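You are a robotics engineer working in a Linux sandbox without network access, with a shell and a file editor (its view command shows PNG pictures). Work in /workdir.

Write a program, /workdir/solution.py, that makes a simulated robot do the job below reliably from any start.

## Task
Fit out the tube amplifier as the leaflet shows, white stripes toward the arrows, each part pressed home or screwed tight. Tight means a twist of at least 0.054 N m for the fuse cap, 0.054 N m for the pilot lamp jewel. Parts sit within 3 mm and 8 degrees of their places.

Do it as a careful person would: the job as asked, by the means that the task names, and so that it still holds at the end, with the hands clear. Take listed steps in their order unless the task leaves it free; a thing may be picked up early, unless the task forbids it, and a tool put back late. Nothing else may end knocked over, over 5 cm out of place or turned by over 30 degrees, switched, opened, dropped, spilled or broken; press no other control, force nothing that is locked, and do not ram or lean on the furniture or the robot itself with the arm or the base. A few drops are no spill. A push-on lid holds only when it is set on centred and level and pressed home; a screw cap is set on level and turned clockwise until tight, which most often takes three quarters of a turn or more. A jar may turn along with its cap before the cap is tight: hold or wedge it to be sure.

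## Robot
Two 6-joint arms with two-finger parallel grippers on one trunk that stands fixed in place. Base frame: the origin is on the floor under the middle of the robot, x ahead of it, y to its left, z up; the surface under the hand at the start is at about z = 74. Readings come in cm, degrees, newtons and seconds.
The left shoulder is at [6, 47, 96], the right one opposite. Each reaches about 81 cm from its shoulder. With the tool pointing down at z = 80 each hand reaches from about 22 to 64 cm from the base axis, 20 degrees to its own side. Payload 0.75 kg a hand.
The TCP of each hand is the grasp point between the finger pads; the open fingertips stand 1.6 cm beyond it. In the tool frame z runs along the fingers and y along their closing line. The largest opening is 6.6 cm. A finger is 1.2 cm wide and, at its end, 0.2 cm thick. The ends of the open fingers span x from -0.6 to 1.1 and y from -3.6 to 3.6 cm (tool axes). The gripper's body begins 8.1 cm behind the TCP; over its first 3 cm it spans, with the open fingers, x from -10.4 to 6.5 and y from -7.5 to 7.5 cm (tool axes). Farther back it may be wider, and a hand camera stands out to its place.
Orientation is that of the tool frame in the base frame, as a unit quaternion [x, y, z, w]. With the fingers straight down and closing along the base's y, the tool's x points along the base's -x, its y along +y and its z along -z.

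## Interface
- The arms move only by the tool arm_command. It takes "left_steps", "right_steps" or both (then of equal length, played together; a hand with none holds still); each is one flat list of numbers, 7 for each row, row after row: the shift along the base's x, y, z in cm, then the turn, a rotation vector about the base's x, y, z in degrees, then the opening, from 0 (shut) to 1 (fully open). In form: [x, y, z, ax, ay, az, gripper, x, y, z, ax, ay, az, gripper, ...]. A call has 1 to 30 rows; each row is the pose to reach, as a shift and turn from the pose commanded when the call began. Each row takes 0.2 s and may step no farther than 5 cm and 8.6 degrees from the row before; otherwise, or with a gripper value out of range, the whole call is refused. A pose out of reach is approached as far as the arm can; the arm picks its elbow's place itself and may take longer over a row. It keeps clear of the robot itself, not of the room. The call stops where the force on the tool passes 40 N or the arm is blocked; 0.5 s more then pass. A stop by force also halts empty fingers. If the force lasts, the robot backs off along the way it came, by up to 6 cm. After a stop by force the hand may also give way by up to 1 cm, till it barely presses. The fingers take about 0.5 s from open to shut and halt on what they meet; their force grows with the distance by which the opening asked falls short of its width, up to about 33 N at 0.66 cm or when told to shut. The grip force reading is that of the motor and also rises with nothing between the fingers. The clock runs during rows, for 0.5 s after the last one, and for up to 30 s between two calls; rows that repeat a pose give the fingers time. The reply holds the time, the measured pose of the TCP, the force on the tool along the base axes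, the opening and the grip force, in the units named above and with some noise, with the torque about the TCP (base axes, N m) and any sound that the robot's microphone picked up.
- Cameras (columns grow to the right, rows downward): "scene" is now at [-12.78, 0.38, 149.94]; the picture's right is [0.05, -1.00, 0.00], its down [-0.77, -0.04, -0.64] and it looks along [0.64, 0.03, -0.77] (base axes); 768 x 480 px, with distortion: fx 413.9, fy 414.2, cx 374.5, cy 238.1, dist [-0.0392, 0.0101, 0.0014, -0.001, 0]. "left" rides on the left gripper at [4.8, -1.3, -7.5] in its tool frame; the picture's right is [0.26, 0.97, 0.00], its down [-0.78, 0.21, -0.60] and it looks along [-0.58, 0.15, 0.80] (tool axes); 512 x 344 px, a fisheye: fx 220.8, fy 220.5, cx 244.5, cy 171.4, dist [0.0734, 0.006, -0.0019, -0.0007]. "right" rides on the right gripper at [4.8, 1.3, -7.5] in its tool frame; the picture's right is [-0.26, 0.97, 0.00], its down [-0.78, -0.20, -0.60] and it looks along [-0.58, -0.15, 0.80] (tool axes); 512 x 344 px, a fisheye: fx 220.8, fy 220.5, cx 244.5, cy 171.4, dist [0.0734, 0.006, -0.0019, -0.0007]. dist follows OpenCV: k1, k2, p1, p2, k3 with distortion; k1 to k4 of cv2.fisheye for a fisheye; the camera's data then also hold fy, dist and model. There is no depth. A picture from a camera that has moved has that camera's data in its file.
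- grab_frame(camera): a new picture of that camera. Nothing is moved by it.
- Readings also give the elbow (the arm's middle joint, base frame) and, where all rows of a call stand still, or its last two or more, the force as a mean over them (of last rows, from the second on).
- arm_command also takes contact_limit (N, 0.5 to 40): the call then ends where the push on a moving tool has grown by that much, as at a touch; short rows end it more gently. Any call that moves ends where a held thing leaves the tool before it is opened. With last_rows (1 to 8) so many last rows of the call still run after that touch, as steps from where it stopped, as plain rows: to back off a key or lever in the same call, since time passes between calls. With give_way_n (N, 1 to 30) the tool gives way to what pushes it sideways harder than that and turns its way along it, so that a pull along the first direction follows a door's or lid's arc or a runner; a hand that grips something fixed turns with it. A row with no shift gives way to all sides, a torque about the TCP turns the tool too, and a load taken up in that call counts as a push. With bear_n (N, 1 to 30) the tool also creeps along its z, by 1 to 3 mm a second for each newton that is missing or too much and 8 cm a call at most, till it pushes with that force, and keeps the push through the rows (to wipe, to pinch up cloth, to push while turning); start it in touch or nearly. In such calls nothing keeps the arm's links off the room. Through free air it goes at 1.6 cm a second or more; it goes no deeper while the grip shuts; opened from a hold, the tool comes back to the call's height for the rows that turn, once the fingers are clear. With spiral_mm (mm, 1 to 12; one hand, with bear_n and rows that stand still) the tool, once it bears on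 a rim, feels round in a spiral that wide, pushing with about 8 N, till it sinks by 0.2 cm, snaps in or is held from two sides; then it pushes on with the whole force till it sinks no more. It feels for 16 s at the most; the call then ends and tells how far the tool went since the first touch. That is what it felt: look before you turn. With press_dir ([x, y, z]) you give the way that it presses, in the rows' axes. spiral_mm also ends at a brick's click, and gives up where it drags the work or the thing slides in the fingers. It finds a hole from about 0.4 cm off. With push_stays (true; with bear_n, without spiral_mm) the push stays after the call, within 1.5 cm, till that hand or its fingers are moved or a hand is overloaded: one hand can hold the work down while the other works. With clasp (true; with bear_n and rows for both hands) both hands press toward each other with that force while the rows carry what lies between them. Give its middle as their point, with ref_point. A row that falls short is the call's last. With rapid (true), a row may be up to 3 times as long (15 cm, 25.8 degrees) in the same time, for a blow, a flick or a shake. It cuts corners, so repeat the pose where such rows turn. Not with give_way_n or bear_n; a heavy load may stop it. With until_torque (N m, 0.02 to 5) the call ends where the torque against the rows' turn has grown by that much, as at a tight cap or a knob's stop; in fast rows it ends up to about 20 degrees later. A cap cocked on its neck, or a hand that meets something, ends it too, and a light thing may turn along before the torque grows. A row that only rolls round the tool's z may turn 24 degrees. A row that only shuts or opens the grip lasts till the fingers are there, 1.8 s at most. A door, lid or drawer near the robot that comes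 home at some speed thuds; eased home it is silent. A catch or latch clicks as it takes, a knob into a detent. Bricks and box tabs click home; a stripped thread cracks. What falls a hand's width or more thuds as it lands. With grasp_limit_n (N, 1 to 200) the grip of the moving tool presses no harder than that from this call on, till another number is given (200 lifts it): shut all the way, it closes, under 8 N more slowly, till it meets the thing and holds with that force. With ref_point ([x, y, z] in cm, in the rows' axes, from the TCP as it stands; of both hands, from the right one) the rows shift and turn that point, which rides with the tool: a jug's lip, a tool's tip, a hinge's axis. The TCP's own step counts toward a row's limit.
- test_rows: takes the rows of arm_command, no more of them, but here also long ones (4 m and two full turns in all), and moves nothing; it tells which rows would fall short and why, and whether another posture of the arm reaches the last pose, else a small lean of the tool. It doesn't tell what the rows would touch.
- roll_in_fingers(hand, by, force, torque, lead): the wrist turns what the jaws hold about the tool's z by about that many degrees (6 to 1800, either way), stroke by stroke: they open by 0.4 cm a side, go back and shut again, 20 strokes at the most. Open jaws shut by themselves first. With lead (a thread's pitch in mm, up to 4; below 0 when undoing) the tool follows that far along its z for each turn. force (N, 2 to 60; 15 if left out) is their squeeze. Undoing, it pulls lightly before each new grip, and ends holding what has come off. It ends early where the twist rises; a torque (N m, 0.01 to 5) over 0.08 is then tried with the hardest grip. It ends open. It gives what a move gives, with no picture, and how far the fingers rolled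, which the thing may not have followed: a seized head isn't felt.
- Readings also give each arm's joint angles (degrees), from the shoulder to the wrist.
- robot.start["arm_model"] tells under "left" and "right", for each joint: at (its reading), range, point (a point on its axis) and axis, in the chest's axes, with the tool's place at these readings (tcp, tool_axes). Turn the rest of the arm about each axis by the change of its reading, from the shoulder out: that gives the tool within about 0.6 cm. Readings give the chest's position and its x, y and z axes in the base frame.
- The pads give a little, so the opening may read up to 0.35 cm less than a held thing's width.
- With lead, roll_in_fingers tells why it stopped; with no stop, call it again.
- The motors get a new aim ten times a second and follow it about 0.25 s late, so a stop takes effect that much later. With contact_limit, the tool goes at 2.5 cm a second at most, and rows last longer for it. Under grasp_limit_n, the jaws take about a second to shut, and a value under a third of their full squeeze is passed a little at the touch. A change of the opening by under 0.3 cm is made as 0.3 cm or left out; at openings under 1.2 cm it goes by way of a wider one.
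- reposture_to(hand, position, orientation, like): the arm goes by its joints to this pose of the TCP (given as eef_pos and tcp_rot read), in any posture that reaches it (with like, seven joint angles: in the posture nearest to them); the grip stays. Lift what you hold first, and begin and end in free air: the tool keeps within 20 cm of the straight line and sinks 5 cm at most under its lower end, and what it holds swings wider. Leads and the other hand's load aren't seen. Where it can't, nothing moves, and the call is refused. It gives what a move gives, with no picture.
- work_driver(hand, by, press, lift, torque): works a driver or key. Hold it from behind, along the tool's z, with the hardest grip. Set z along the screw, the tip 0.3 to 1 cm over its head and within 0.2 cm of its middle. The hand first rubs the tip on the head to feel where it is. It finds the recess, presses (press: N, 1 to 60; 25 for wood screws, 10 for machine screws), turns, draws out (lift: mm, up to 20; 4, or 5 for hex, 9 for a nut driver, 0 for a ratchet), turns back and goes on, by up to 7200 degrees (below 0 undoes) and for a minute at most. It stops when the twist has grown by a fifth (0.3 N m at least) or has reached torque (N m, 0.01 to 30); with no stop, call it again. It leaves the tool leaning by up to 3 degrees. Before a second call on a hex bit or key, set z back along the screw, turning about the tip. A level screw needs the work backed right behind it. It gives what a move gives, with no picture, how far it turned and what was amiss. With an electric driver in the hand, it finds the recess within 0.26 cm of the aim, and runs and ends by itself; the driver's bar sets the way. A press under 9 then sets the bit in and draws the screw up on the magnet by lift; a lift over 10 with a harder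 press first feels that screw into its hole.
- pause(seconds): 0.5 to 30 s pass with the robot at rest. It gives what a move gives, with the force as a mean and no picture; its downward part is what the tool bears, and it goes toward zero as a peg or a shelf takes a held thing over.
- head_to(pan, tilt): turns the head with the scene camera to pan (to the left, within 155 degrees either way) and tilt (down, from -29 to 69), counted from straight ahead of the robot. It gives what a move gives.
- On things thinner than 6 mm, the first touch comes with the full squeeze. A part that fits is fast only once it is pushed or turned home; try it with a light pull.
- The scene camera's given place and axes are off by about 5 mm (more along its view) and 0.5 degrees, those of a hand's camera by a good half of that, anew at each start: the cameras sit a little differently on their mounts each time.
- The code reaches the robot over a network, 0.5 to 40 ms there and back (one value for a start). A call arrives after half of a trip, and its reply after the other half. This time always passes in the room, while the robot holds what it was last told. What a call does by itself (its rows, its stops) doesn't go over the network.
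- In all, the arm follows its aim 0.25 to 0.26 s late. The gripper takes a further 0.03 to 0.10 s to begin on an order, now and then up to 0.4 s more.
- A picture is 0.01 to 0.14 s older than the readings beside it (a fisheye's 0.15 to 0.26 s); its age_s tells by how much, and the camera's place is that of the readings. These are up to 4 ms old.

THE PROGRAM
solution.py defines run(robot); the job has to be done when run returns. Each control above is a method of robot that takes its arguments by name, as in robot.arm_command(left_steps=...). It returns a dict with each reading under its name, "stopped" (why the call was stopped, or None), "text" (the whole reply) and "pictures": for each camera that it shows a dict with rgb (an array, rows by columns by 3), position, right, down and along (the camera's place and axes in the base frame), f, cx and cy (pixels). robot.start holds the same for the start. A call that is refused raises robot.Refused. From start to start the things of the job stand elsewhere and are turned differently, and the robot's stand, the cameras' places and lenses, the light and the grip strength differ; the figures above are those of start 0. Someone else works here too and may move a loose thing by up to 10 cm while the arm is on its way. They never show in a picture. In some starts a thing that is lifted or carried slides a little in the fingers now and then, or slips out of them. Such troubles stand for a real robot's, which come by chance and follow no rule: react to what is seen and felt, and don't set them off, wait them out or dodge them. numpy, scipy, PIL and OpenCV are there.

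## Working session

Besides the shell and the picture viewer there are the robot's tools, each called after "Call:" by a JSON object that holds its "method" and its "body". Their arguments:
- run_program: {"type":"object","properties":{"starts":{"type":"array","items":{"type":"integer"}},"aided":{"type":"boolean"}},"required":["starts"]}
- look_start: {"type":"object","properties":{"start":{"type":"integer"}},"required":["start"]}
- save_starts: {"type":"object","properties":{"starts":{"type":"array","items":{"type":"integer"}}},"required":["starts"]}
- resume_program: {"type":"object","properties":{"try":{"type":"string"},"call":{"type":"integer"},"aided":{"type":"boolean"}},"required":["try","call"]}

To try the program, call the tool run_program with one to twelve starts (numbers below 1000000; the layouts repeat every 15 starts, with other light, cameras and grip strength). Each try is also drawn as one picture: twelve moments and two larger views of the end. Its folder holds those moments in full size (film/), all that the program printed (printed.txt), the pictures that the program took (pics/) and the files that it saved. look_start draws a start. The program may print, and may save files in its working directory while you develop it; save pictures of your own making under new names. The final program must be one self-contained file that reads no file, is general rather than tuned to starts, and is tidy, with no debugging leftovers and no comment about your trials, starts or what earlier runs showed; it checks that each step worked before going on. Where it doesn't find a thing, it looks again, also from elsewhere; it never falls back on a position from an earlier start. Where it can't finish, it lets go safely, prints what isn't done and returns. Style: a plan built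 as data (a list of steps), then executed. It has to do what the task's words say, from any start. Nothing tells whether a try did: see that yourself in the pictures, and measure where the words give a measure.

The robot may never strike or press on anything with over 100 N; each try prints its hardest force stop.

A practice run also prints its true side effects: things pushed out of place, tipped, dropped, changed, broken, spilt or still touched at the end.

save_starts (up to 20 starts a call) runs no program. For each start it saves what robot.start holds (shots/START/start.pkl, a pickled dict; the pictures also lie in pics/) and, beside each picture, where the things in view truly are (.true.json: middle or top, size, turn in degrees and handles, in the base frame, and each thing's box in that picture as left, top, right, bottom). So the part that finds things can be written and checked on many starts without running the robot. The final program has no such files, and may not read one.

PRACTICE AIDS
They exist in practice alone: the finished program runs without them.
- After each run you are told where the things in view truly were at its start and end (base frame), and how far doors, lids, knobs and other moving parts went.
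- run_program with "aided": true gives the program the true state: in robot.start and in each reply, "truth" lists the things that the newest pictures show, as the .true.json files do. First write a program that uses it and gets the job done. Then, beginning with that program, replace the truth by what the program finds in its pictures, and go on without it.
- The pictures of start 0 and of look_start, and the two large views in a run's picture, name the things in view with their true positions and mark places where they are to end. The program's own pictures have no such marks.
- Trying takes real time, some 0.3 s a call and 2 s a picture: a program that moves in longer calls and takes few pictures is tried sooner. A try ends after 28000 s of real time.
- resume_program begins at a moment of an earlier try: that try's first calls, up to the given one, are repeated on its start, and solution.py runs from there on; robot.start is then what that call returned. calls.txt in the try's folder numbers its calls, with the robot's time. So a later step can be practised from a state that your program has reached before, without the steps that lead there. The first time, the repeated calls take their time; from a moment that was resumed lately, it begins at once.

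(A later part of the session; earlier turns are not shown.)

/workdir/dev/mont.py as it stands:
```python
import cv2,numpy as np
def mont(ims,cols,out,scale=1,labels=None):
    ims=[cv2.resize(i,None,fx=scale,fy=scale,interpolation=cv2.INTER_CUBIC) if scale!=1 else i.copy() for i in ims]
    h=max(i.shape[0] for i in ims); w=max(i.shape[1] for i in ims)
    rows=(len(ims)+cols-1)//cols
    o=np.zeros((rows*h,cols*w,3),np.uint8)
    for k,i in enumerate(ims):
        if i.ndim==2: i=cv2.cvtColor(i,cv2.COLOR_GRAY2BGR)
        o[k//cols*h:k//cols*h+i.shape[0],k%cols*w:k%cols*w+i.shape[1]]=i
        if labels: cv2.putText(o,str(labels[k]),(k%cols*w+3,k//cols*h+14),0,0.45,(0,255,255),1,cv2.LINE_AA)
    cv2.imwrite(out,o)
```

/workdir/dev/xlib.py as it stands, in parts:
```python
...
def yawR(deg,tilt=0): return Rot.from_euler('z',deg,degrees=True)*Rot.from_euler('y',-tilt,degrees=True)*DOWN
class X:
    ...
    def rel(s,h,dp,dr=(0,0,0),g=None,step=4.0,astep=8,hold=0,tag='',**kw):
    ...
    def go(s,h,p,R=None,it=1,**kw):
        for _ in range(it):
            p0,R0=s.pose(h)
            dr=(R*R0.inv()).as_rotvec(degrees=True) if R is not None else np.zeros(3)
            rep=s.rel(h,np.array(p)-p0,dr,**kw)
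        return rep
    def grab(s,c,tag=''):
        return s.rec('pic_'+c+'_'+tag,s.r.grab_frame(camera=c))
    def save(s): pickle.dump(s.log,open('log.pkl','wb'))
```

```bash
cd /workdir; cat > dev/e3.py <<'E'
def run(robot):
    x=X(robot)
    x.go('right',[35,-30,104],yawR(0))
    def look(h,lst,tag):
        for p,yaw,t in lst:
            rep=x.go(h,p,yawR(yaw,t),hold=2); print(tag,p,rep[h+'_eef_pos'],rep[h+'_joint angles'])
            x.grab(h,tag)
    look('left',[([50,45,92],0,20),([54,48,86],0,30),([56,48.3,83],0,35),([54,45,90],0,30),([52,40,87],0,30),([50,36.5,84],0,30),([50,36.5,88],0,0)],'rack')
    x.go('left',[40,40,90],yawR(0,0))
    look('left',[([41.5,42.5,84],0,10),([30,43,88],0,0),([26,43.3,79],0,10),([28,43.3,78],0,-15)],'loose')
    x.go('left',[30,40,100],yawR(0,0))
    look('right',[([55,-25,95],20,30),([60,-25,86],20,35),([62,-31,83],10,35),([60,-22,86],20,30),([55,-25,90],10,0)],'rack')
    look('right',[([50,-27,80],0,10),([53.8,-27,79],0,-15),([42,-20,88],0,0),([40,-20,80],0,10),([43,-20,80],0,-15),([33,-20,88],0,0),([31,-13.6,79],0,20)],'loose')
    x.go('right',[30,-25,100],yawR(0,0))
    x.go('right',[25,-5,112],yawR(0,0))
    for g in (1,0):
        x.go('right',[25,-5,115],yawR(0,45),g=g,hold=3); x.grab('scene'); x.grab('right')
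    x.go('right',[25,-5,115],yawR(90,0),hold=2); x.grab('scene')
    x.go('right',[20,5,118],yawR(90,80),hold=2); x.grab('scene')
    x.rel('right',[0,0,0],[0,85,0],hold=2); x.grab('scene')
    x.rel('right',[0,0,0],g=1,hold=3); x.grab('scene')
    x.save()
E
cat dev/xlib.py dev/e3.py > solution.py
```

```text
(no output)
```

Call:
{"method": "run_program", "body": {"starts": [0], "aided": true}}

```text
start 0: the program ran to its end; ended at 60 s after 65 calls; force stops 0; side effects: none; picture: runs/005_start0/film.png
truly, at the start (base frame, cm): amplifier chassis middle [47.4, 8.9, 80.1], turned -89.0 degrees; power tube middle [66.8, 47.5, 80.2], turned -79.0 degrees; power tube middle [65.8, 41.1, 80.2], turned -134.0 degrees; power tube middle [64.9, 34.8, 80.2], turned -99.0 degrees; power tube middle [60.8, 48.3, 80.2], turned -44.0 degrees; rectifier tube middle [69.7, -23.5, 81.0], turned -112.0 degrees; plug-in capacitor middle [69.3, -16.7, 79.2], turned -57.0 degrees; plug-in capacitor middle [70.1, -29.7, 79.2], turned -137.0 degrees; preamp tube middle [59.9, 42.0, 78.3], turned -119.0 degrees; tube shield middle [28.8, 26.9, 77.1], turned -113.0 degrees; control knob middle [34.4, -13.6, 75.0], turned -103.0 degrees; preamp tube middle [58.9, 35.7, 78.3], turned -59.0 degrees; tube shield middle [46.5, 42.5, 77.1], turned -65.0 degrees; control knob middle [53.8, -27.0, 75.0], turned -65.0 degrees; preamp tube middle [53.4, 36.5, 78.3], turned -89.0 degrees; tube shield middle [42.9, 31.2, 77.1], turned -113.0 degrees
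truly, at the end (base frame, cm): amplifier chassis middle [47.4, 8.9, 80.1], turned -89.0 degrees; power tube middle [66.8, 47.5, 80.2], turned -79.0 degrees; power tube middle [65.8, 41.1, 80.2], turned -134.0 degrees; power tube middle [64.9, 34.8, 80.2], turned -99.0 degrees; power tube middle [60.8, 48.3, 80.2], turned -44.0 degrees; plug-in capacitor middle [70.1, -29.7, 79.2], turned -137.0 degrees; preamp tube middle [59.9, 42.0, 78.3], turned -119.0 degrees; tube shield middle [28.8, 26.9, 77.1], turned -113.0 degrees; control knob middle [34.4, -13.6, 75.0], turned -103.0 degrees; preamp tube middle [58.9, 35.7, 78.3], turned -59.0 degrees; tube shield middle [46.5, 42.5, 77.1], turned -65.0 degrees; control knob middle [53.8, -27.0, 75.0], turned -65.0 degrees; preamp tube middle [53.4, 36.5, 78.3], turned -89.0 degrees; tube shield middle [42.9, 31.2, 77.1], turned -113.0 degrees; control knob middle [49.6, -33.8, 75.0], turned -85.0 degrees; fuse cap middle [41.5, -19.9, 75.2], turned -116.0 degrees
rack [50, 45, 92] [49.9, 44.97, 92.7] [3.1, 8.1, 0.0, 108.6, -1.5, 42.8, 3.9]
rack [54, 48, 86] [54.02, 47.96, 85.69] [-1.4, 18.7, 0.0, 111.8, 1.8, 19.6, -3.0]
rack [56, 48.3, 83] [56.05, 48.23, 83.04] [-2.0, 24.2, 0.0, 111.9, 9.8, 8.8, -11.1]
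rack [54, 45, 90] [53.51, 45.29, 87.99] [2.7, 15.9, 0.0, 109.8, -3.4, 26.8, 5.5]
rack [52, 40, 87] [52.31, 40.1, 87.5] [11.0, 14.9, 0.0, 113.8, -15.8, 22.3, 23.7]
rack [50, 36.5, 84] [50.21, 36.47, 85.57] [17.4, 15.3, 0.0, 118.8, -31.9, 17.5, 45.8]
rack [50, 36.5, 88] [49.56, 36.38, 87.67] [13.6, 24.8, 0.0, 91.1, 0.3, 64.4, 13.2]
loose [41.5, 42.5, 84] [41.53, 42.56, 85.04] [7.7, 7.5, 0.0, 125.3, -1.8, 35.7, 8.7]
loose [30, 43, 88] [29.95, 43.14, 87.58] [9.4, -8.9, 0.0, 138.3, -0.3, 51.2, 9.4]
loose [26, 43.3, 79] [26.12, 43.28, 79.65] [12.6, -4.0, 0.0, 158.4, -8.3, 15.2, 20.6]
loose [28, 43.3, 78] [27.68, 43.26, 77.8] [8.1, 14.4, 0.0, 137.7, 2.7, 43.3, 5.7]
rack [55, -25, 95] [54.31, -25.27, 95.14] [24.8, 17.9, 0.0, 92.0, -2.4, 40.5, 5.8]
rack [60, -25, 86] [59.79, -24.96, 85.86] [22.7, 32.6, 0.0, 89.2, -3.3, 23.2, 5.4]
rack [62, -31, 83] [62.18, -30.77, 83.37] [17.6, 35.9, 0.0, 89.1, -12.6, 20.2, 17.5]
rack [60, -22, 86] [60.15, -22.34, 85.74] [25.5, 36.7, 0.0, 79.9, -5.6, 33.6, 9.6]
rack [55, -25, 90] [55.08, -24.75, 90.05] [24.5, 41.1, 0.0, 57.8, -0.2, 80.9, 14.3]
loose [50, -27, 80] [49.72, -27.49, 78.57] [25.8, 34.9, 0.0, 94.0, -5.9, 44.3, 29.9]
loose [53.8, -27, 79] [54.02, -26.74, 80.47] [20.9, 53.7, 0.0, 53.9, 5.2, 84.7, 20.2]
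loose [42, -20, 88] [42.2, -19.99, 86.77] [36.6, 26.9, 0.0, 89.4, 0.2, 65.5, 36.5]
loose [40, -20, 80] [39.87, -20.17, 80.51] [41.6, 25.6, 0.0, 107.0, -10.8, 39.9, 48.9]
loose [43, -20, 80] [42.81, -19.81, 80.92] [32.8, 39.3, 0.0, 80.9, 8.8, 71.2, 29.6]
loose [33, -20, 88] [33.36, -20.13, 87.09] [44.4, 15.3, 0.0, 107.7, 0.2, 58.4, 44.5]
loose [31, -13.6, 79] [31.09, -13.3, 80.37] [61.9, 23.8, 0.0, 113.7, -32.6, 35.7, 87.2]
```

```bash
cd /workdir; python3 - <<'E'
import sys; sys.path.insert(0,'/workdir/dev')
from mont import *; import glob
f=[a for a in sorted(glob.glob('/workdir/runs/005_start0/pics/*.png')) if '000_' not in a and 'scene' not in a]
ims=[cv2.rotate(cv2.imread(a),cv2.ROTATE_180) for a in f]
def m(idx,o,c=3,s=1.25): mont([ims[i] for i in idx],c,o,s,labels=[f[i][-14:] for i in idx])
m([0,1,2,3,5,6,7,9,10],'/workdir/v/a.png')
m([12,13,14,16,17,19,20,22,24],'/workdir/v/b.png')
f=[a for a in sorted(glob.glob('/workdir/runs/005_start0/pics/*scene.png'))][1:]
mont([cv2.imread(a) for a in f],2,'/workdir/v/c.png')
E
```

```text
(no output)
```

View /workdir/v/a.png

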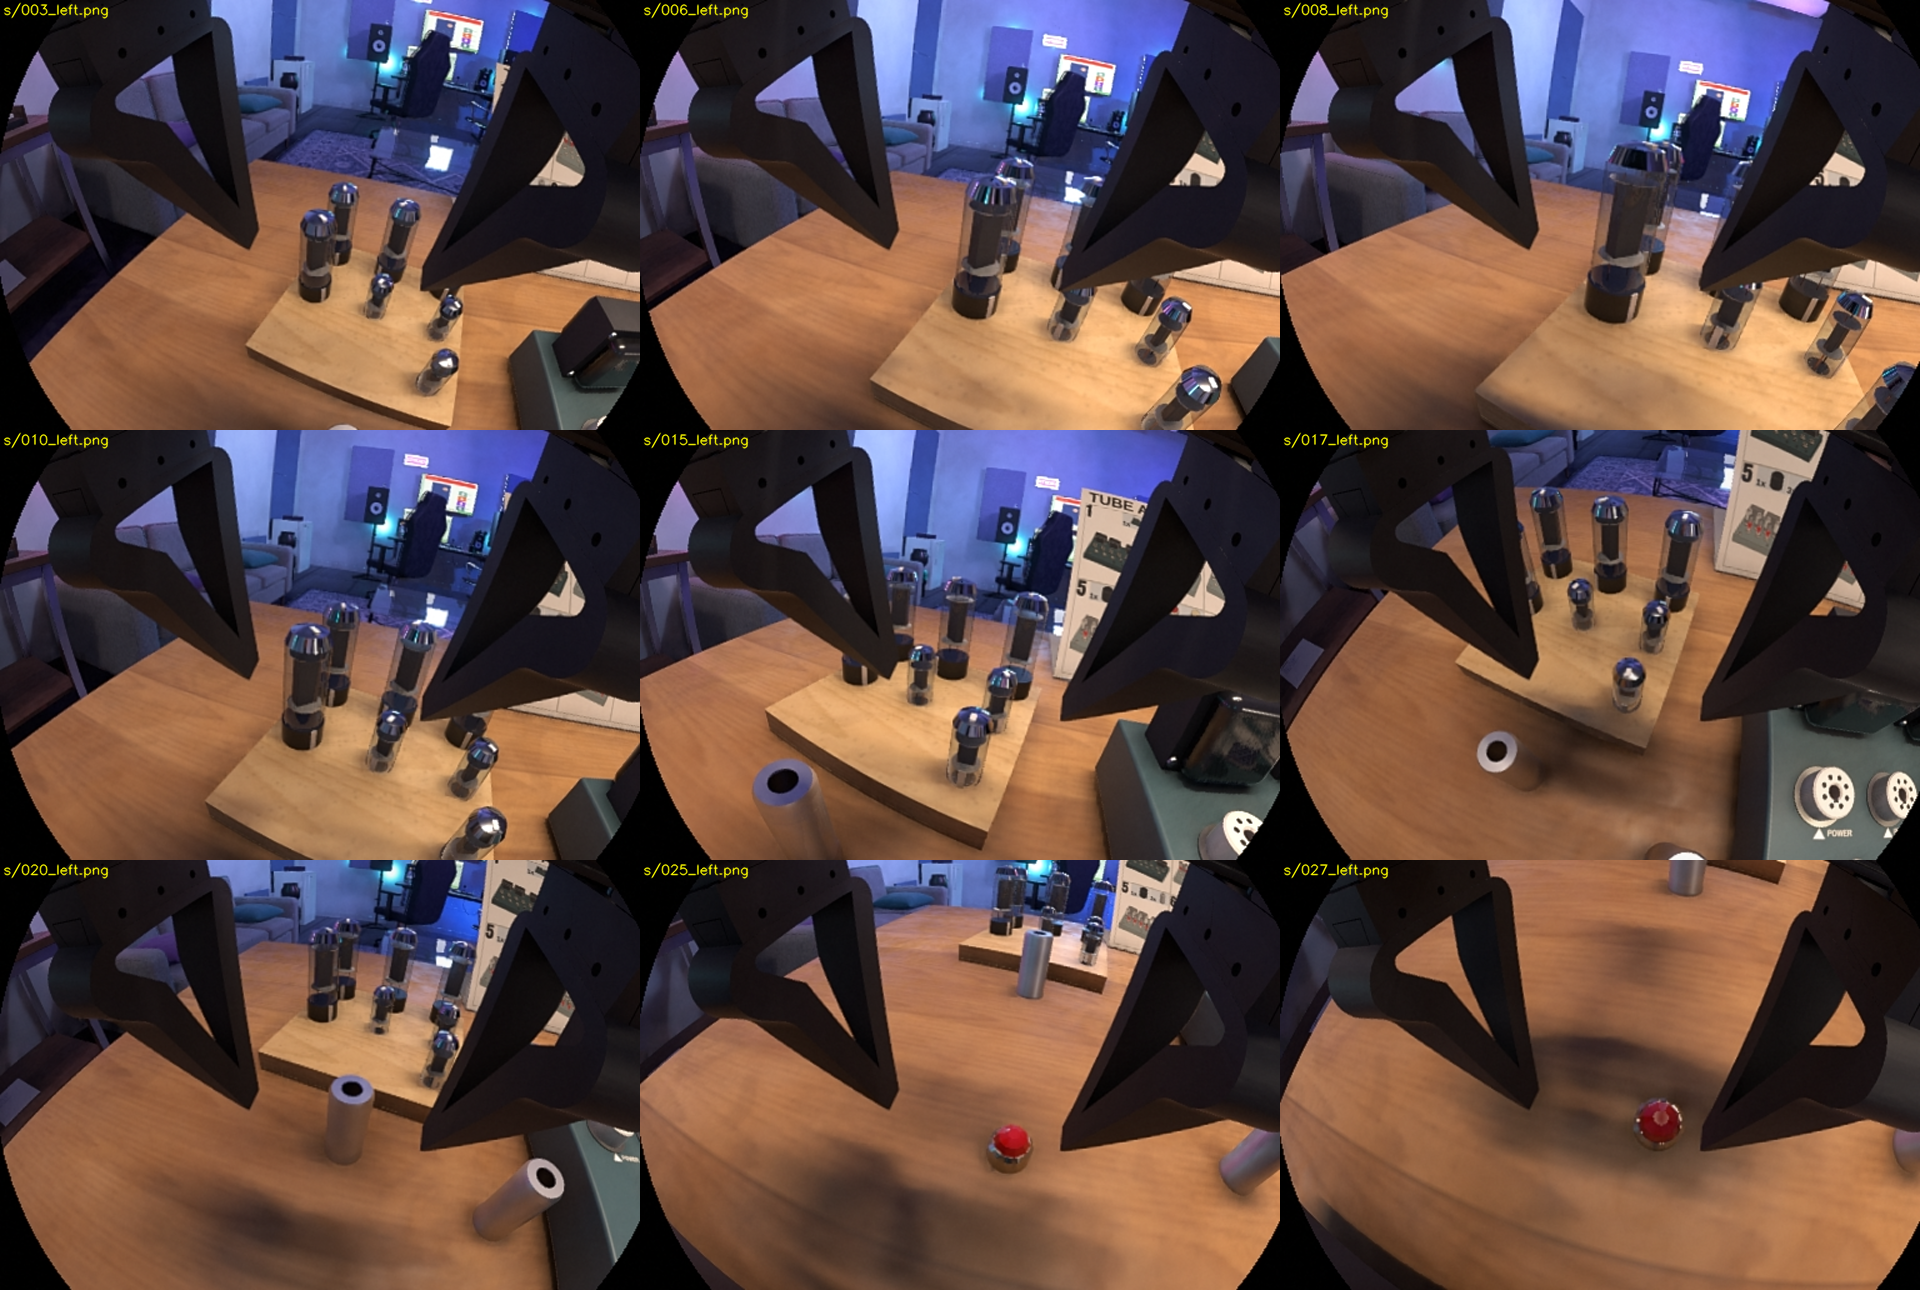

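View /workdir/v/b.png

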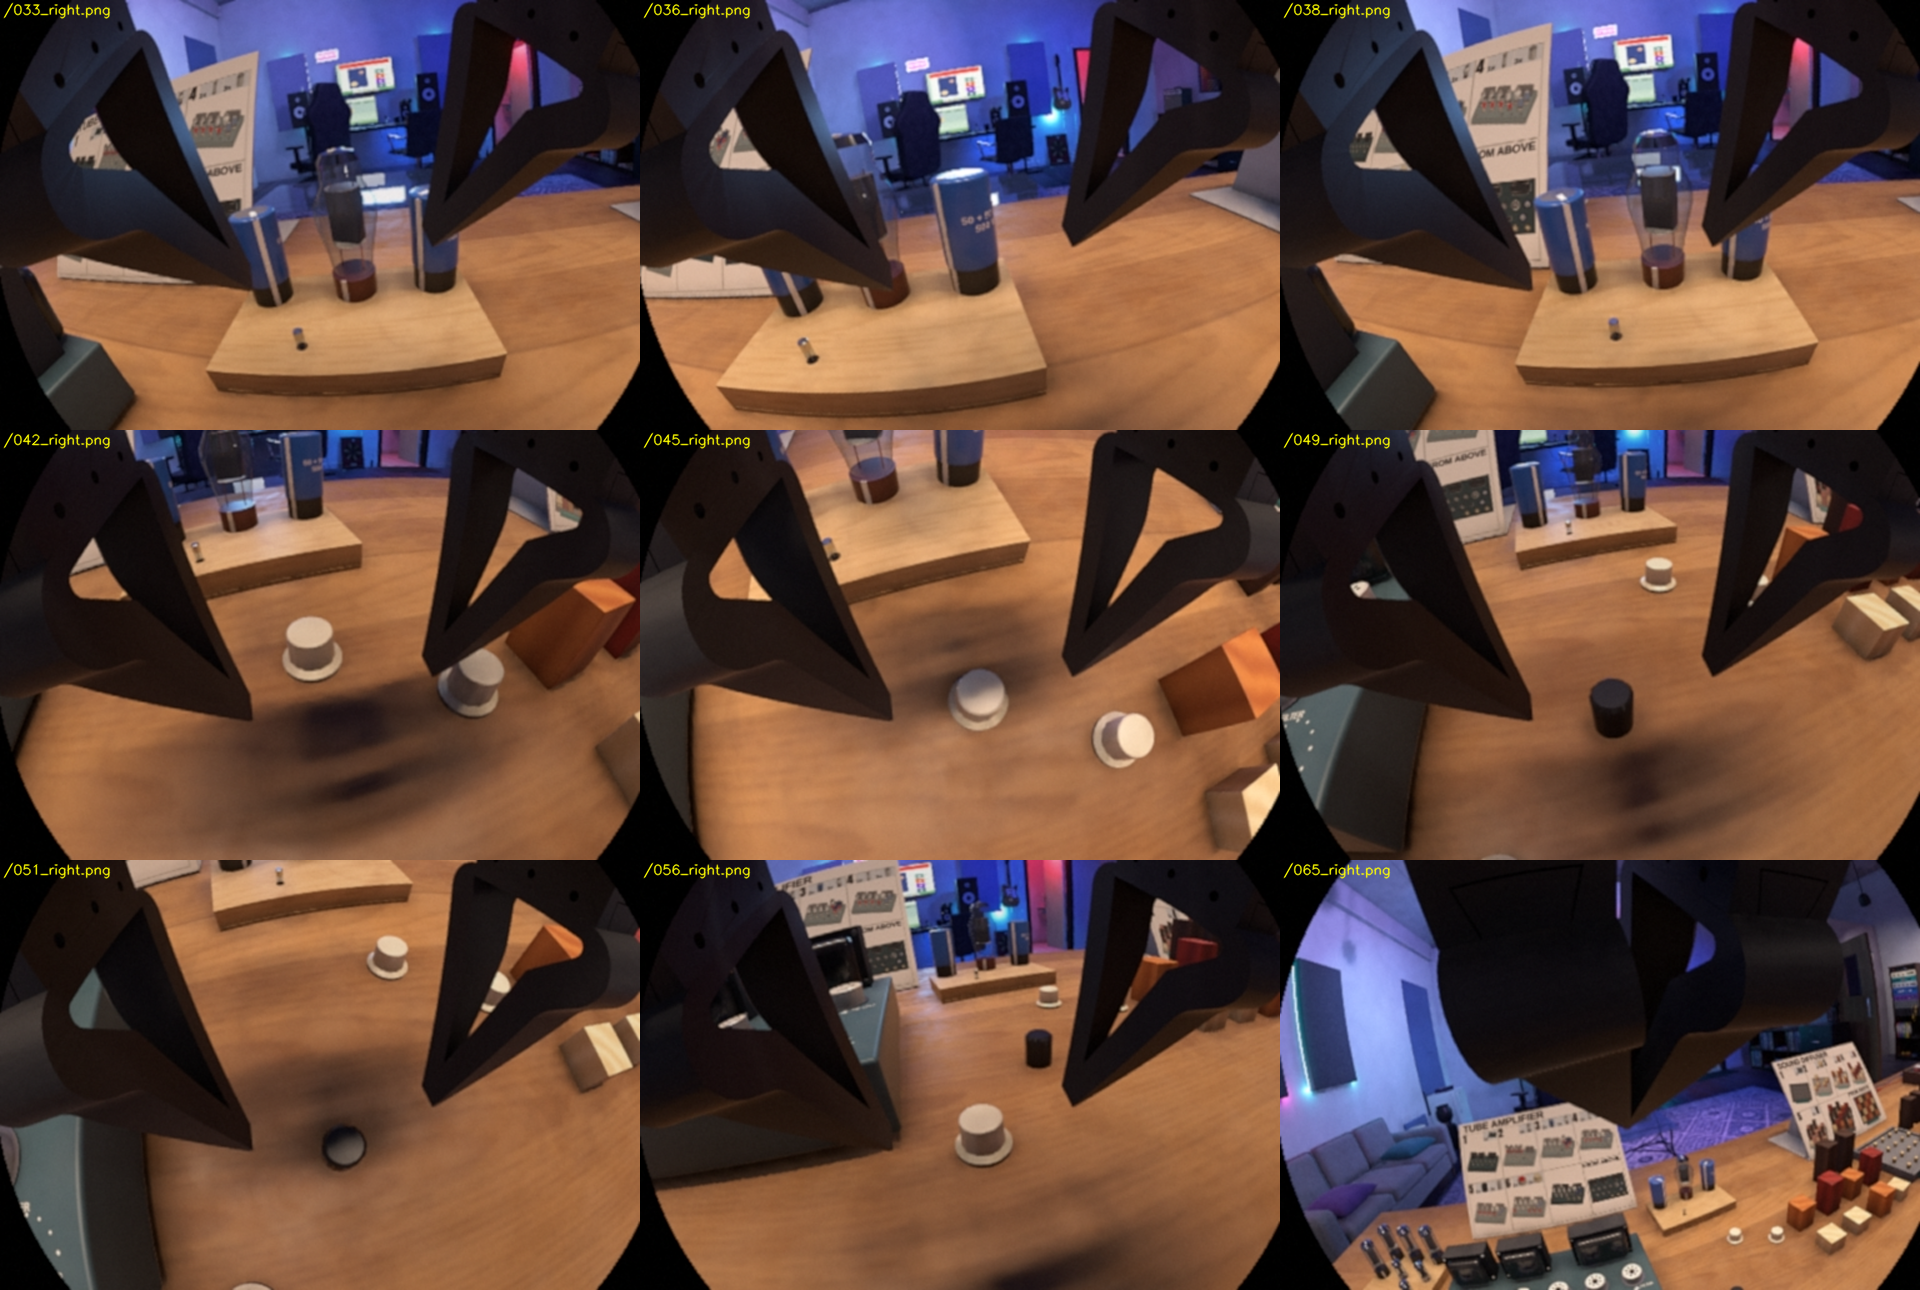

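View /workdir/v/c.png

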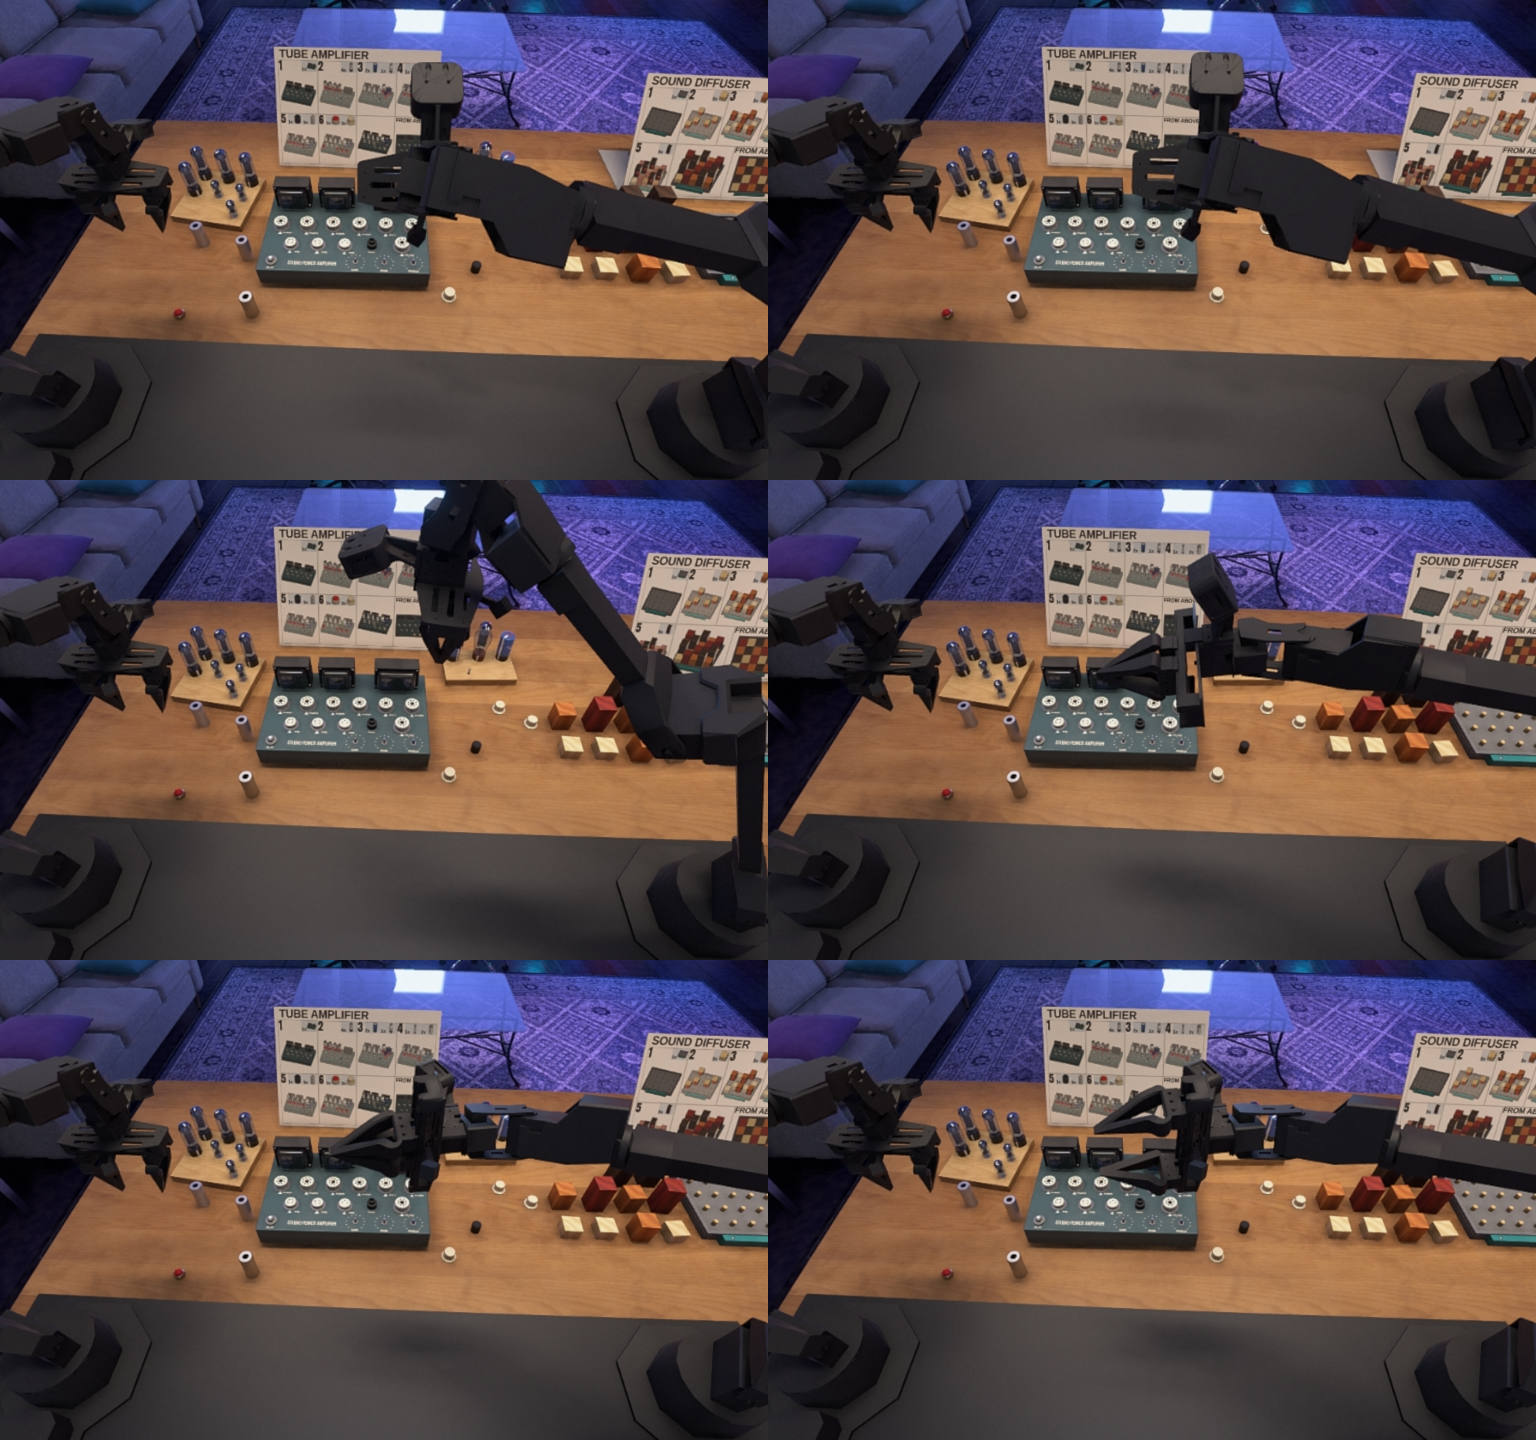

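```bash
cd /workdir
cat > dev/kin.py <<'E'
import numpy as np
from scipy.spatial.transform import Rotation as Rot
def Rz(a): c,s=np.cos(a),np.sin(a); return np.array([[c,-s,0],[s,c,0],[0,0,1.]])
def Ry(a): c,s=np.cos(a),np.sin(a); return np.array([[c,0,s],[0,1.,0],[-s,0,c]])
SH={'left':np.array([6,47,96.]),'right':np.array([6,-47,96.])}
def q_of(h,j):
    j=np.radians(np.array(j,float))[[0,1,3,4,5,6]]
    return j*np.array([-1,1,1,-1,1,-1]) if h=='left' else j
def chain(h,q):
    R1=Rz(q[0]); R2=R1@Ry(q[1]); e=SH[h]+R2@[6,0,30.]; R3=R2@Ry(q[2]); w=e+R3[:,2]*30
    R4=R3@Rz(q[3]); R5=R4@Ry(q[4]); R=R5@Rz(q[5]); p=w+R[:,2]*20
    ax=np.array([[0,0,1.],R1[:,1],R1[:,1],R3[:,2],R4[:,1],R[:,2]]); pt=np.array([SH[h],SH[h],e,w,w,w])
    return p,R,ax,pt
def fk(h,q): return chain(h,q)[:2]
def jac(h,q):
    p,R,ax,pt=chain(h,q); return np.vstack([np.cross(ax,p-pt).T,ax.T])
def ik(h,p,R,q0):
    q=np.array(q0,float)
    for _ in range(30):
        p1,R1=fk(h,q); e=np.r_[p-p1,20*Rot.from_matrix(R@R1.T).as_rotvec()]
        J=jac(h,q); J[3:]*=20
        d=np.linalg.solve(J.T@J+1e-3*np.eye(6),J.T@e); q+=d*min(1,0.3/max(1e-9,abs(d).max()))
        if abs(d).max()<1e-7: break
    return q
E
python3 - <<'E'
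import sys; sys.path.insert(0,'/workdir/dev')
from kin import *; import pickle
np.set_printoptions(precision=3,suppress=True)
for run in ('004_start7','005_start0'):
  log=pickle.load(open(f'/workdir/runs/{run}/log.pkl','rb'))
  for h in SH:
    E=[]
    for t,r in log:
        if h+'_eef_pos' in r:
            p,R=fk(h,q_of(h,r[h+'_joint angles'])); Rm=Rot.from_quat(r[h+'_tcp_rot']).as_matrix()
            E.append(np.r_[Rm.T@(r[h+'_eef_pos']-p),r[h+'_eef_pos']-p,Rot.from_matrix(Rm@R.T).as_rotvec(degrees=True)])
    print(h,np.mean(E,0),np.std(E,0))
for i in range(15):
    d=pickle.load(open(f'/workdir/shots/{i}/start.pkl','rb'))
    s=''
    for h in SH:
        pc=d['pictures'][h]; R=Rot.from_quat(d[h+'_tcp_rot']).as_matrix()
        s+=f" {d['arm_model'][h]['point'][1]} {R.T@(pc['position']-d[h+'_eef_pos'])} {R.T@pc['along']} f{pc['f']} {pc['cx']} {pc['cy']}"
    print(i,d['chest position'],s,d['pictures']['scene']['position'],d['pictures']['scene']['f'])
E
```

```text
left [ 0.026  0.009 -0.04  -0.026  0.01   0.038 -0.023 -0.046  0.023] [0.024 0.015 0.034 0.024 0.017 0.034 0.055 0.067 0.051]
right [ 0.016 -0.019 -0.047 -0.022 -0.022  0.046  0.022 -0.039 -0.054] [0.023 0.022 0.031 0.021 0.02  0.03  0.071 0.059 0.042]
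left [ 0.029  0.009 -0.028 -0.034  0.009  0.025  0.007 -0.039  0.036] [0.024 0.015 0.035 0.023 0.015 0.033 0.044 0.073 0.042]
right [ 0.017 -0.017 -0.04  -0.024 -0.027  0.032  0.033 -0.025 -0.026] [0.026 0.025 0.028 0.025 0.026 0.026 0.065 0.058 0.059]
0 [-0.01, 0.01, 96.0]  [6.0, 47.0, 0.0] [ 4.822 -1.305 -7.445] [-0.575  0.154  0.804] f220.8 244.5 171.4 [6.0, -47.0, 0.0] [ 4.963  1.34  -7.467] [-0.577 -0.152  0.802] f220.8 244.5 171.4 [-12.78   0.38 149.94] 413.9
1 [-0.01, -0.02, 95.99]  [6.0, 47.0, 0.0] [ 4.827 -1.235 -7.454] [-0.576  0.152  0.803] f220.8 244.5 171.4 [6.0, -47.0, 0.0] [ 4.755  1.274 -7.46 ] [-0.577 -0.155  0.802] f220.8 244.5 171.4 [-12.41  -0.23 150.51] 425.1
2 [0.0, -0.01, 96.0]  [6.0, 47.0, 0.0] [ 4.845 -1.25  -7.447] [-0.577  0.151  0.803] f220.8 244.5 171.4 [6.0, -47.0, 0.0] [ 4.767  1.36  -7.479] [-0.578 -0.155  0.801] f220.8 244.5 171.4 [-13.8    2.11 149.04] 375.7
3 [0.01, 0.01, 95.99]  [6.0, 47.0, 0.0] [ 4.835 -1.315 -7.439] [-0.578  0.153  0.802] f220.8 244.5 171.4 [6.0, -47.0, 0.0] [ 4.867  1.34  -7.498] [-0.577 -0.154  0.802] f220.8 244.5 171.4 [-13.16  -0.84 149.48] 358.6
4 [-0.01, 0.01, 95.99]  [6.0, 47.0, 0.0] [ 4.797 -1.21  -7.422] [-0.576  0.153  0.803] f220.8 244.5 171.4 [6.0, -47.0, 0.0] [ 4.735  1.22  -7.482] [-0.576 -0.153  0.803] f220.8 244.5 171.4 [-12.88  -0.43 149.8 ] 345.1
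5 [0.01, 0.01, 96.01]  [6.0, 47.0, 0.0] [ 4.802 -1.305 -7.455] [-0.576  0.153  0.803] f220.8 244.5 171.4 [6.0, -47.0, 0.0] [ 4.887  1.305 -7.465] [-0.579 -0.153  0.801] f220.8 244.5 171.4 [-12.3   -0.38 150.71] 405.8
6 [0.02, -0.02, 96.0]  [6.0, 47.0, 0.0] [ 4.757 -1.335 -7.479] [-0.575  0.154  0.804] f220.8 244.5 171.4 [6.0, -47.0, 0.0] [ 4.887  1.25  -7.457] [-0.576 -0.152  0.803] f220.8 244.5 171.4 [-13.09   1.62 149.74] 348.5
7 [-0.01, 0.01, 96.0]  [6.0, 47.0, 0.0] [ 4.84  -1.3   -7.442] [-0.578  0.153  0.802] f220.8 244.5 171.4 [6.0, -47.0, 0.0] [ 4.89   1.305 -7.465] [-0.579 -0.153  0.801] f220.8 244.5 171.4 [-12.08  -0.69 151.14] 384.8
8 [0.0, 0.02, 95.98]  [6.0, 47.0, 0.0] [ 4.8   -1.31  -7.463] [-0.577  0.154  0.802] f220.8 244.5 171.4 [6.0, -47.0, 0.0] [ 4.897  1.27  -7.477] [-0.577 -0.151  0.802] f220.8 244.5 171.4 [-13.27  -0.98 149.38] 341.8
9 [-0.0, 0.01, 96.0]  [6.0, 47.0, 0.0] [ 4.847 -1.32  -7.432] [-0.578  0.152  0.802] f220.8 244.5 171.4 [6.0, -47.0, 0.0] [ 4.88   1.335 -7.465] [-0.575 -0.154  0.803] f220.8 244.5 171.4 [-13.33  -1.65 149.45] 325.1
10 [0.01, 0.0, 95.99]  [6.0, 47.0, 0.0] [ 4.771 -1.258 -7.478] [-0.578  0.151  0.802] f220.8 244.5 171.4 [6.0, -47.0, 0.0] [ 4.845  1.215 -7.464] [-0.578 -0.154  0.802] f220.8 244.5 171.4 [-12.89   0.32 149.8 ] 421.2
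11 [-0.02, -0.0, 95.99]  [6.0, 47.0, 0.0] [ 4.772 -1.3   -7.462] [-0.574  0.152  0.804] f220.8 244.5 171.4 [6.0, -47.0, 0.0] [ 4.887  1.235 -7.474] [-0.575 -0.154  0.803] f220.8 244.5 171.4 [-12.57   1.2  150.39] 389.7
12 [0.01, -0.01, 96.01]  [6.0, 47.0, 0.0] [ 4.81  -1.275 -7.5  ] [-0.576  0.151  0.803] f220.8 244.5 171.4 [6.0, -47.0, 0.0] [ 4.867  1.26  -7.477] [-0.576 -0.155  0.803] f220.8 244.5 171.4 [-12.16   0.39 150.95] 364.2
13 [0.0, 0.01, 96.0]  [6.0, 47.0, 0.0] [ 4.775 -1.315 -7.48 ] [-0.575  0.154  0.803] f220.8 244.5 171.4 [6.0, -47.0, 0.0] [ 4.932  1.25  -7.447] [-0.578 -0.153  0.802] f220.8 244.5 171.4 [-11.96  -0.37 151.35] 343.2
14 [0.0, -0.0, 96.01]  [6.0, 47.0, 0.0] [ 4.827 -1.3   -7.432] [-0.576  0.153  0.803] f220.8 244.5 171.4 [6.0, -47.0, 0.0] [ 4.882  1.34  -7.442] [-0.577 -0.154  0.802] f220.8 244.5 171.4 [-12.29  -0.56 150.73] 314.9
```

```bash
cd /workdir; cat > dev/xlib2.py <<'E'
import pickle, time
DOWN=np.diag([-1.,1,-1])
def TR(yaw,tilt=0): return Rz(np.radians(yaw))@Ry(-np.radians(tilt))@DOWN
def rv(R): return Rot.from_matrix(R).as_rotvec(degrees=True)
class X:
    def __init__(s,robot):
        s.r=robot; s.last=robot.start; s.log=[('start',robot.start,None)]; s.g={'left':1.0,'right':1.0}
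        s.cmd={h:s.pose(h) for h in SH}
    def rec(s,tag,rep):
        if 'left_eef_pos' in rep: s.last=rep
        s.log.append((tag,rep,dict(s.cmd))); return rep
    def pose(s,h): return np.array(s.last[h+'_eef_pos']),Rot.from_quat(s.last[h+'_tcp_rot']).as_matrix()
    def q(s,h): return ik(h,*s.pose(h),q_of(h,s.last[h+'_joint angles']))
    def rows(s,h,poses,g=None,tag='rows',**kw):
        if g is not None: s.g[h]=g
        p0,R0=s.cmd[h]; rows=[]
        for p,R in poses: rows+=list(p-p0)+list(rv(R@R0.T))+[s.g[h]]
        rep=s.r.arm_command(**{h+'_steps':[float(x) for x in rows]},**kw)
        s.cmd[h]=poses[-1]
        s.rec(tag,rep)
        extra={k:v for k,v in rep.items() if 'reach' in k}
        if rep['stopped'] or extra: print('STOP',tag,rep['stopped'],extra); s.cmd[h]=s.pose(h)
        return rep
    def go(s,h,p,R=None,step=4.0,astep=8,hold=0,**kw):
        p0,R0=s.cmd[h]; p=np.array(p,float); R=R0 if R is None else R; dr=rv(R@R0.T)
        n=int(max(1,np.ceil(np.linalg.norm(p-p0)/step),np.ceil(np.linalg.norm(dr)/astep)))
        return s.rows(h,[(p0+(p-p0)*i/n,Rot.from_rotvec(dr*i/n,degrees=True).as_matrix()@R0) for i in list(range(1,n+1))+[n]*hold],**kw)
    def grab(s,c,tag=''):
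        return s.rec('pic_'+c+'_'+tag,s.r.grab_frame(camera=c))
    def save(s): pickle.dump(s.log,open('log.pkl','wb'))
def reach(h,p,R): return np.linalg.norm(np.array(p)-20*R[:,2]-SH[h])
E
cat > dev/e4.py <<'E'
def run(robot):
    x=X(robot); rng=np.random.default_rng(1)
    x.go('right',[30,-35,104],TR(0)); x.go('left',[30,40,104],TR(0)); x.grab('scene')
    for h,sg in (('left',1),('right',-1)):
        x.go(h,[45,sg*10+4,96],TR(-sg*20,20))
        q=x.q(h)
        if h=='left':
          for j in range(6):
            for k in list(range(1,7))+list(range(5,-7,-1))+list(range(-5,1)):
                qq=q.copy(); qq[j]+=np.radians(k*0.4)
                x.go(h,*fk(h,qq),tag=f'stair{j}')
        n=0
        while n<28:
            p=np.array([rng.uniform(38,56),rng.uniform(-6,24),rng.uniform(85,96)]); R=TR(rng.uniform(-50,50)-sg*15,rng.uniform(-30,40))
            if p[0]>48 and p[2]<91: continue
            if reach(h,p,R)>58: continue
            qq=ik(h,p,R,x.q(h))
            if not (np.radians(25)<qq[4]<np.radians(115)): continue
            x.go(h,p,R,hold=2,tag='view'); x.grab(h,'chassis'); n+=1
        x.go(h,[45,sg*10+4,100],TR(-sg*20,20))
        x.go(h,[30,sg*38,104],TR(0))
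    x.save()
E
cat dev/kin.py dev/xlib2.py dev/e4.py > solution.py
```

```text
(no output)
```

Call:
{"method": "run_program", "body": {"starts": [0,15,30]}}

```text
start 0: the program ran to its end; ended at 237 s after 265 calls; force stops 0; side effects: none; picture: runs/006_start0/film.png
truly, at the start (base frame, cm): amplifier chassis middle [47.4, 8.9, 80.1], turned -89.0 degrees; power tube middle [66.8, 47.5, 80.2], turned -79.0 degrees; power tube middle [65.8, 41.1, 80.2], turned -134.0 degrees; power tube middle [64.9, 34.8, 80.2], turned -99.0 degrees; power tube middle [60.8, 48.3, 80.2], turned -44.0 degrees; rectifier tube middle [69.7, -23.5, 81.0], turned -112.0 degrees; plug-in capacitor middle [69.3, -16.7, 79.2], turned -57.0 degrees; plug-in capacitor middle [70.1, -29.7, 79.2], turned -137.0 degrees; preamp tube middle [59.9, 42.0, 78.3], turned -119.0 degrees; tube shield middle [28.8, 26.9, 77.1], turned -113.0 degrees; control knob middle [34.4, -13.6, 75.0], turned -103.0 degrees; preamp tube middle [58.9, 35.7, 78.3], turned -59.0 degrees; tube shield middle [46.5, 42.5, 77.1], turned -65.0 degrees; control knob middle [53.8, -27.0, 75.0], turned -65.0 degrees; preamp tube middle [53.4, 36.5, 78.3], turned -89.0 degrees; tube shield middle [42.9, 31.2, 77.1], turned -113.0 degrees
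truly, at the end (base frame, cm): amplifier chassis middle [47.4, 8.9, 80.1], turned -89.0 degrees; power tube middle [66.8, 47.5, 80.2], turned -79.0 degrees; power tube middle [65.8, 41.1, 80.2], turned -134.0 degrees; power tube middle [64.9, 34.8, 80.2], turned -99.0 degrees; power tube middle [60.8, 48.3, 80.2], turned -44.0 degrees; rectifier tube middle [69.7, -23.5, 81.0], turned -112.0 degrees; plug-in capacitor middle [69.3, -16.7, 79.2], turned -57.0 degrees; plug-in capacitor middle [70.1, -29.7, 79.2], turned -137.0 degrees; preamp tube middle [59.9, 42.0, 78.3], turned -119.0 degrees; tube shield middle [28.8, 26.9, 77.1], turned -113.0 degrees; control knob middle [34.4, -13.6, 75.0], turned -103.0 degrees; preamp tube middle [58.9, 35.7, 78.3], turned -59.0 degrees; tube shield middle [46.5, 42.5, 77.1], turned -65.0 degrees; control knob middle [53.8, -27.0, 75.0], turned -65.0 degrees; preamp tube middle [53.4, 36.5, 78.3], turned -89.0 degrees; tube shield middle [42.9, 31.2, 77.1], turned -113.0 degrees

start 15: the program ran to its end; ended at 234 s after 265 calls; force stops 0; side effects: none; picture: runs/006_start15/film.png
truly, at the start (base frame, cm): amplifier chassis middle [47.4, 8.9, 80.1], turned -89.0 degrees; power tube middle [66.8, 47.5, 80.2], turned -79.0 degrees; power tube middle [65.8, 41.1, 80.2], turned -134.0 degrees; power tube middle [64.9, 34.8, 80.2], turned -99.0 degrees; power tube middle [60.8, 48.4, 80.2], turned -44.0 degrees; rectifier tube middle [69.7, -23.5, 81.0], turned -111.0 degrees; plug-in capacitor middle [69.3, -16.7, 79.2], turned -56.0 degrees; plug-in capacitor middle [70.1, -29.7, 79.2], turned -136.0 degrees; preamp tube middle [59.9, 42.0, 78.3], turned -119.0 degrees; tube shield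 middle [28.8, 26.9, 77.1], turned -113.0 degrees; control knob middle [34.4, -13.6, 75.0], turned -103.0 degrees; preamp tube middle [58.9, 35.7, 78.3], turned -59.0 degrees; tube shield middle [46.5, 42.5, 77.1], turned -65.0 degrees; control knob middle [53.8, -27.0, 75.0], turned -65.0 degrees; preamp tube middle [53.4, 36.5, 78.3], turned -89.0 degrees; tube shield middle [42.9, 31.2, 77.1], turned -113.0 degrees
truly, at the end (base frame, cm): amplifier chassis middle [47.4, 8.9, 80.1], turned -89.0 degrees; power tube middle [66.8, 47.5, 80.2], turned -79.0 degrees; power tube middle [65.8, 41.1, 80.2], turned -134.0 degrees; power tube middle [64.9, 34.8, 80.2], turned -99.0 degrees; power tube middle [60.8, 48.4, 80.2], turned -44.0 degrees; rectifier tube middle [69.7, -23.5, 81.0], turned -111.0 degrees; plug-in capacitor middle [69.3, -16.7, 79.2], turned -56.0 degrees; plug-in capacitor middle [70.1, -29.7, 79.2], turned -136.0 degrees; preamp tube middle [59.9, 42.0, 78.3], turned -119.0 degrees; tube shield middle [28.8, 26.9, 77.1], turned -113.0 degrees; control knob middle [34.4, -13.6, 75.0], turned -103.0 degrees; preamp tube middle [58.9, 35.7, 78.3], turned -59.0 degrees; tube shield middle [46.5, 42.5, 77.1], turned -65.0 degrees; control knob middle [53.8, -27.0, 75.0], turned -65.0 degrees; preamp tube middle [53.4, 36.5, 78.3], turned -89.0 degrees; tube shield middle [42.9, 31.2, 77.1], turned -113.0 degrees

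start 30: the program ran to its end; ended at 236 s after 265 calls; force stops 0; side effects: none; picture: runs/006_start30/film.png
truly, at the start (base frame, cm): amplifier chassis middle [47.4, 8.9, 80.1], turned -89.0 degrees; power tube middle [66.8, 47.5, 80.2], turned -79.0 degrees; power tube middle [65.8, 41.1, 80.2], turned -134.0 degrees; power tube middle [64.9, 34.8, 80.2], turned -99.0 degrees; power tube middle [60.8, 48.3, 80.2], turned -44.0 degrees; rectifier tube middle [69.7, -23.5, 81.0], turned -112.0 degrees; plug-in capacitor middle [69.3, -16.7, 79.2], turned -57.0 degrees; plug-in capacitor middle [70.1, -29.7, 79.2], turned -137.0 degrees; preamp tube middle [59.9, 42.0, 78.3], turned -119.0 degrees; tube shield middle [28.8, 26.9, 77.1], turned -113.0 degrees; control knob middle [34.4, -13.6, 75.0], turned -103.0 degrees; preamp tube middle [58.9, 35.7, 78.3], turned -59.0 degrees; tube shield middle [46.5, 42.5, 77.1], turned -65.0 degrees; control knob middle [53.8, -27.0, 75.0], turned -65.0 degrees; preamp tube middle [53.4, 36.5, 78.3], turned -89.0 degrees; tube shield middle [42.9, 31.2, 77.1], turned -113.0 degrees
truly, at the end (base frame, cm): amplifier chassis middle [47.4, 8.9, 80.1], turned -89.0 degrees; power tube middle [66.8, 47.5, 80.2], turned -79.0 degrees; power tube middle [65.8, 41.1, 80.2], turned -134.0 degrees; power tube middle [64.9, 34.8, 80.2], turned -99.0 degrees; power tube middle [60.8, 48.3, 80.2], turned -44.0 degrees; rectifier tube middle [69.7, -23.5, 81.0], turned -112.0 degrees; plug-in capacitor middle [69.3, -16.7, 79.2], turned -57.0 degrees; plug-in capacitor middle [70.1, -29.7, 79.2], turned -137.0 degrees; preamp tube middle [59.9, 42.0, 78.3], turned -119.0 degrees; tube shield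 middle [28.8, 26.9, 77.1], turned -113.0 degrees; control knob middle [34.4, -13.6, 75.0], turned -103.0 degrees; preamp tube middle [58.9, 35.7, 78.3], turned -59.0 degrees; tube shield middle [46.5, 42.5, 77.1], turned -65.0 degrees; control knob middle [53.8, -27.0, 75.0], turned -65.0 degrees; preamp tube middle [53.4, 36.5, 78.3], turned -89.0 degrees; tube shield middle [42.9, 31.2, 77.1], turned -113.0 degrees
```

```bash
ls /workdir/runs
```

```text
002_start1
003_start0
004_start7
005_start0
006_start0
006_start15
006_start30
```

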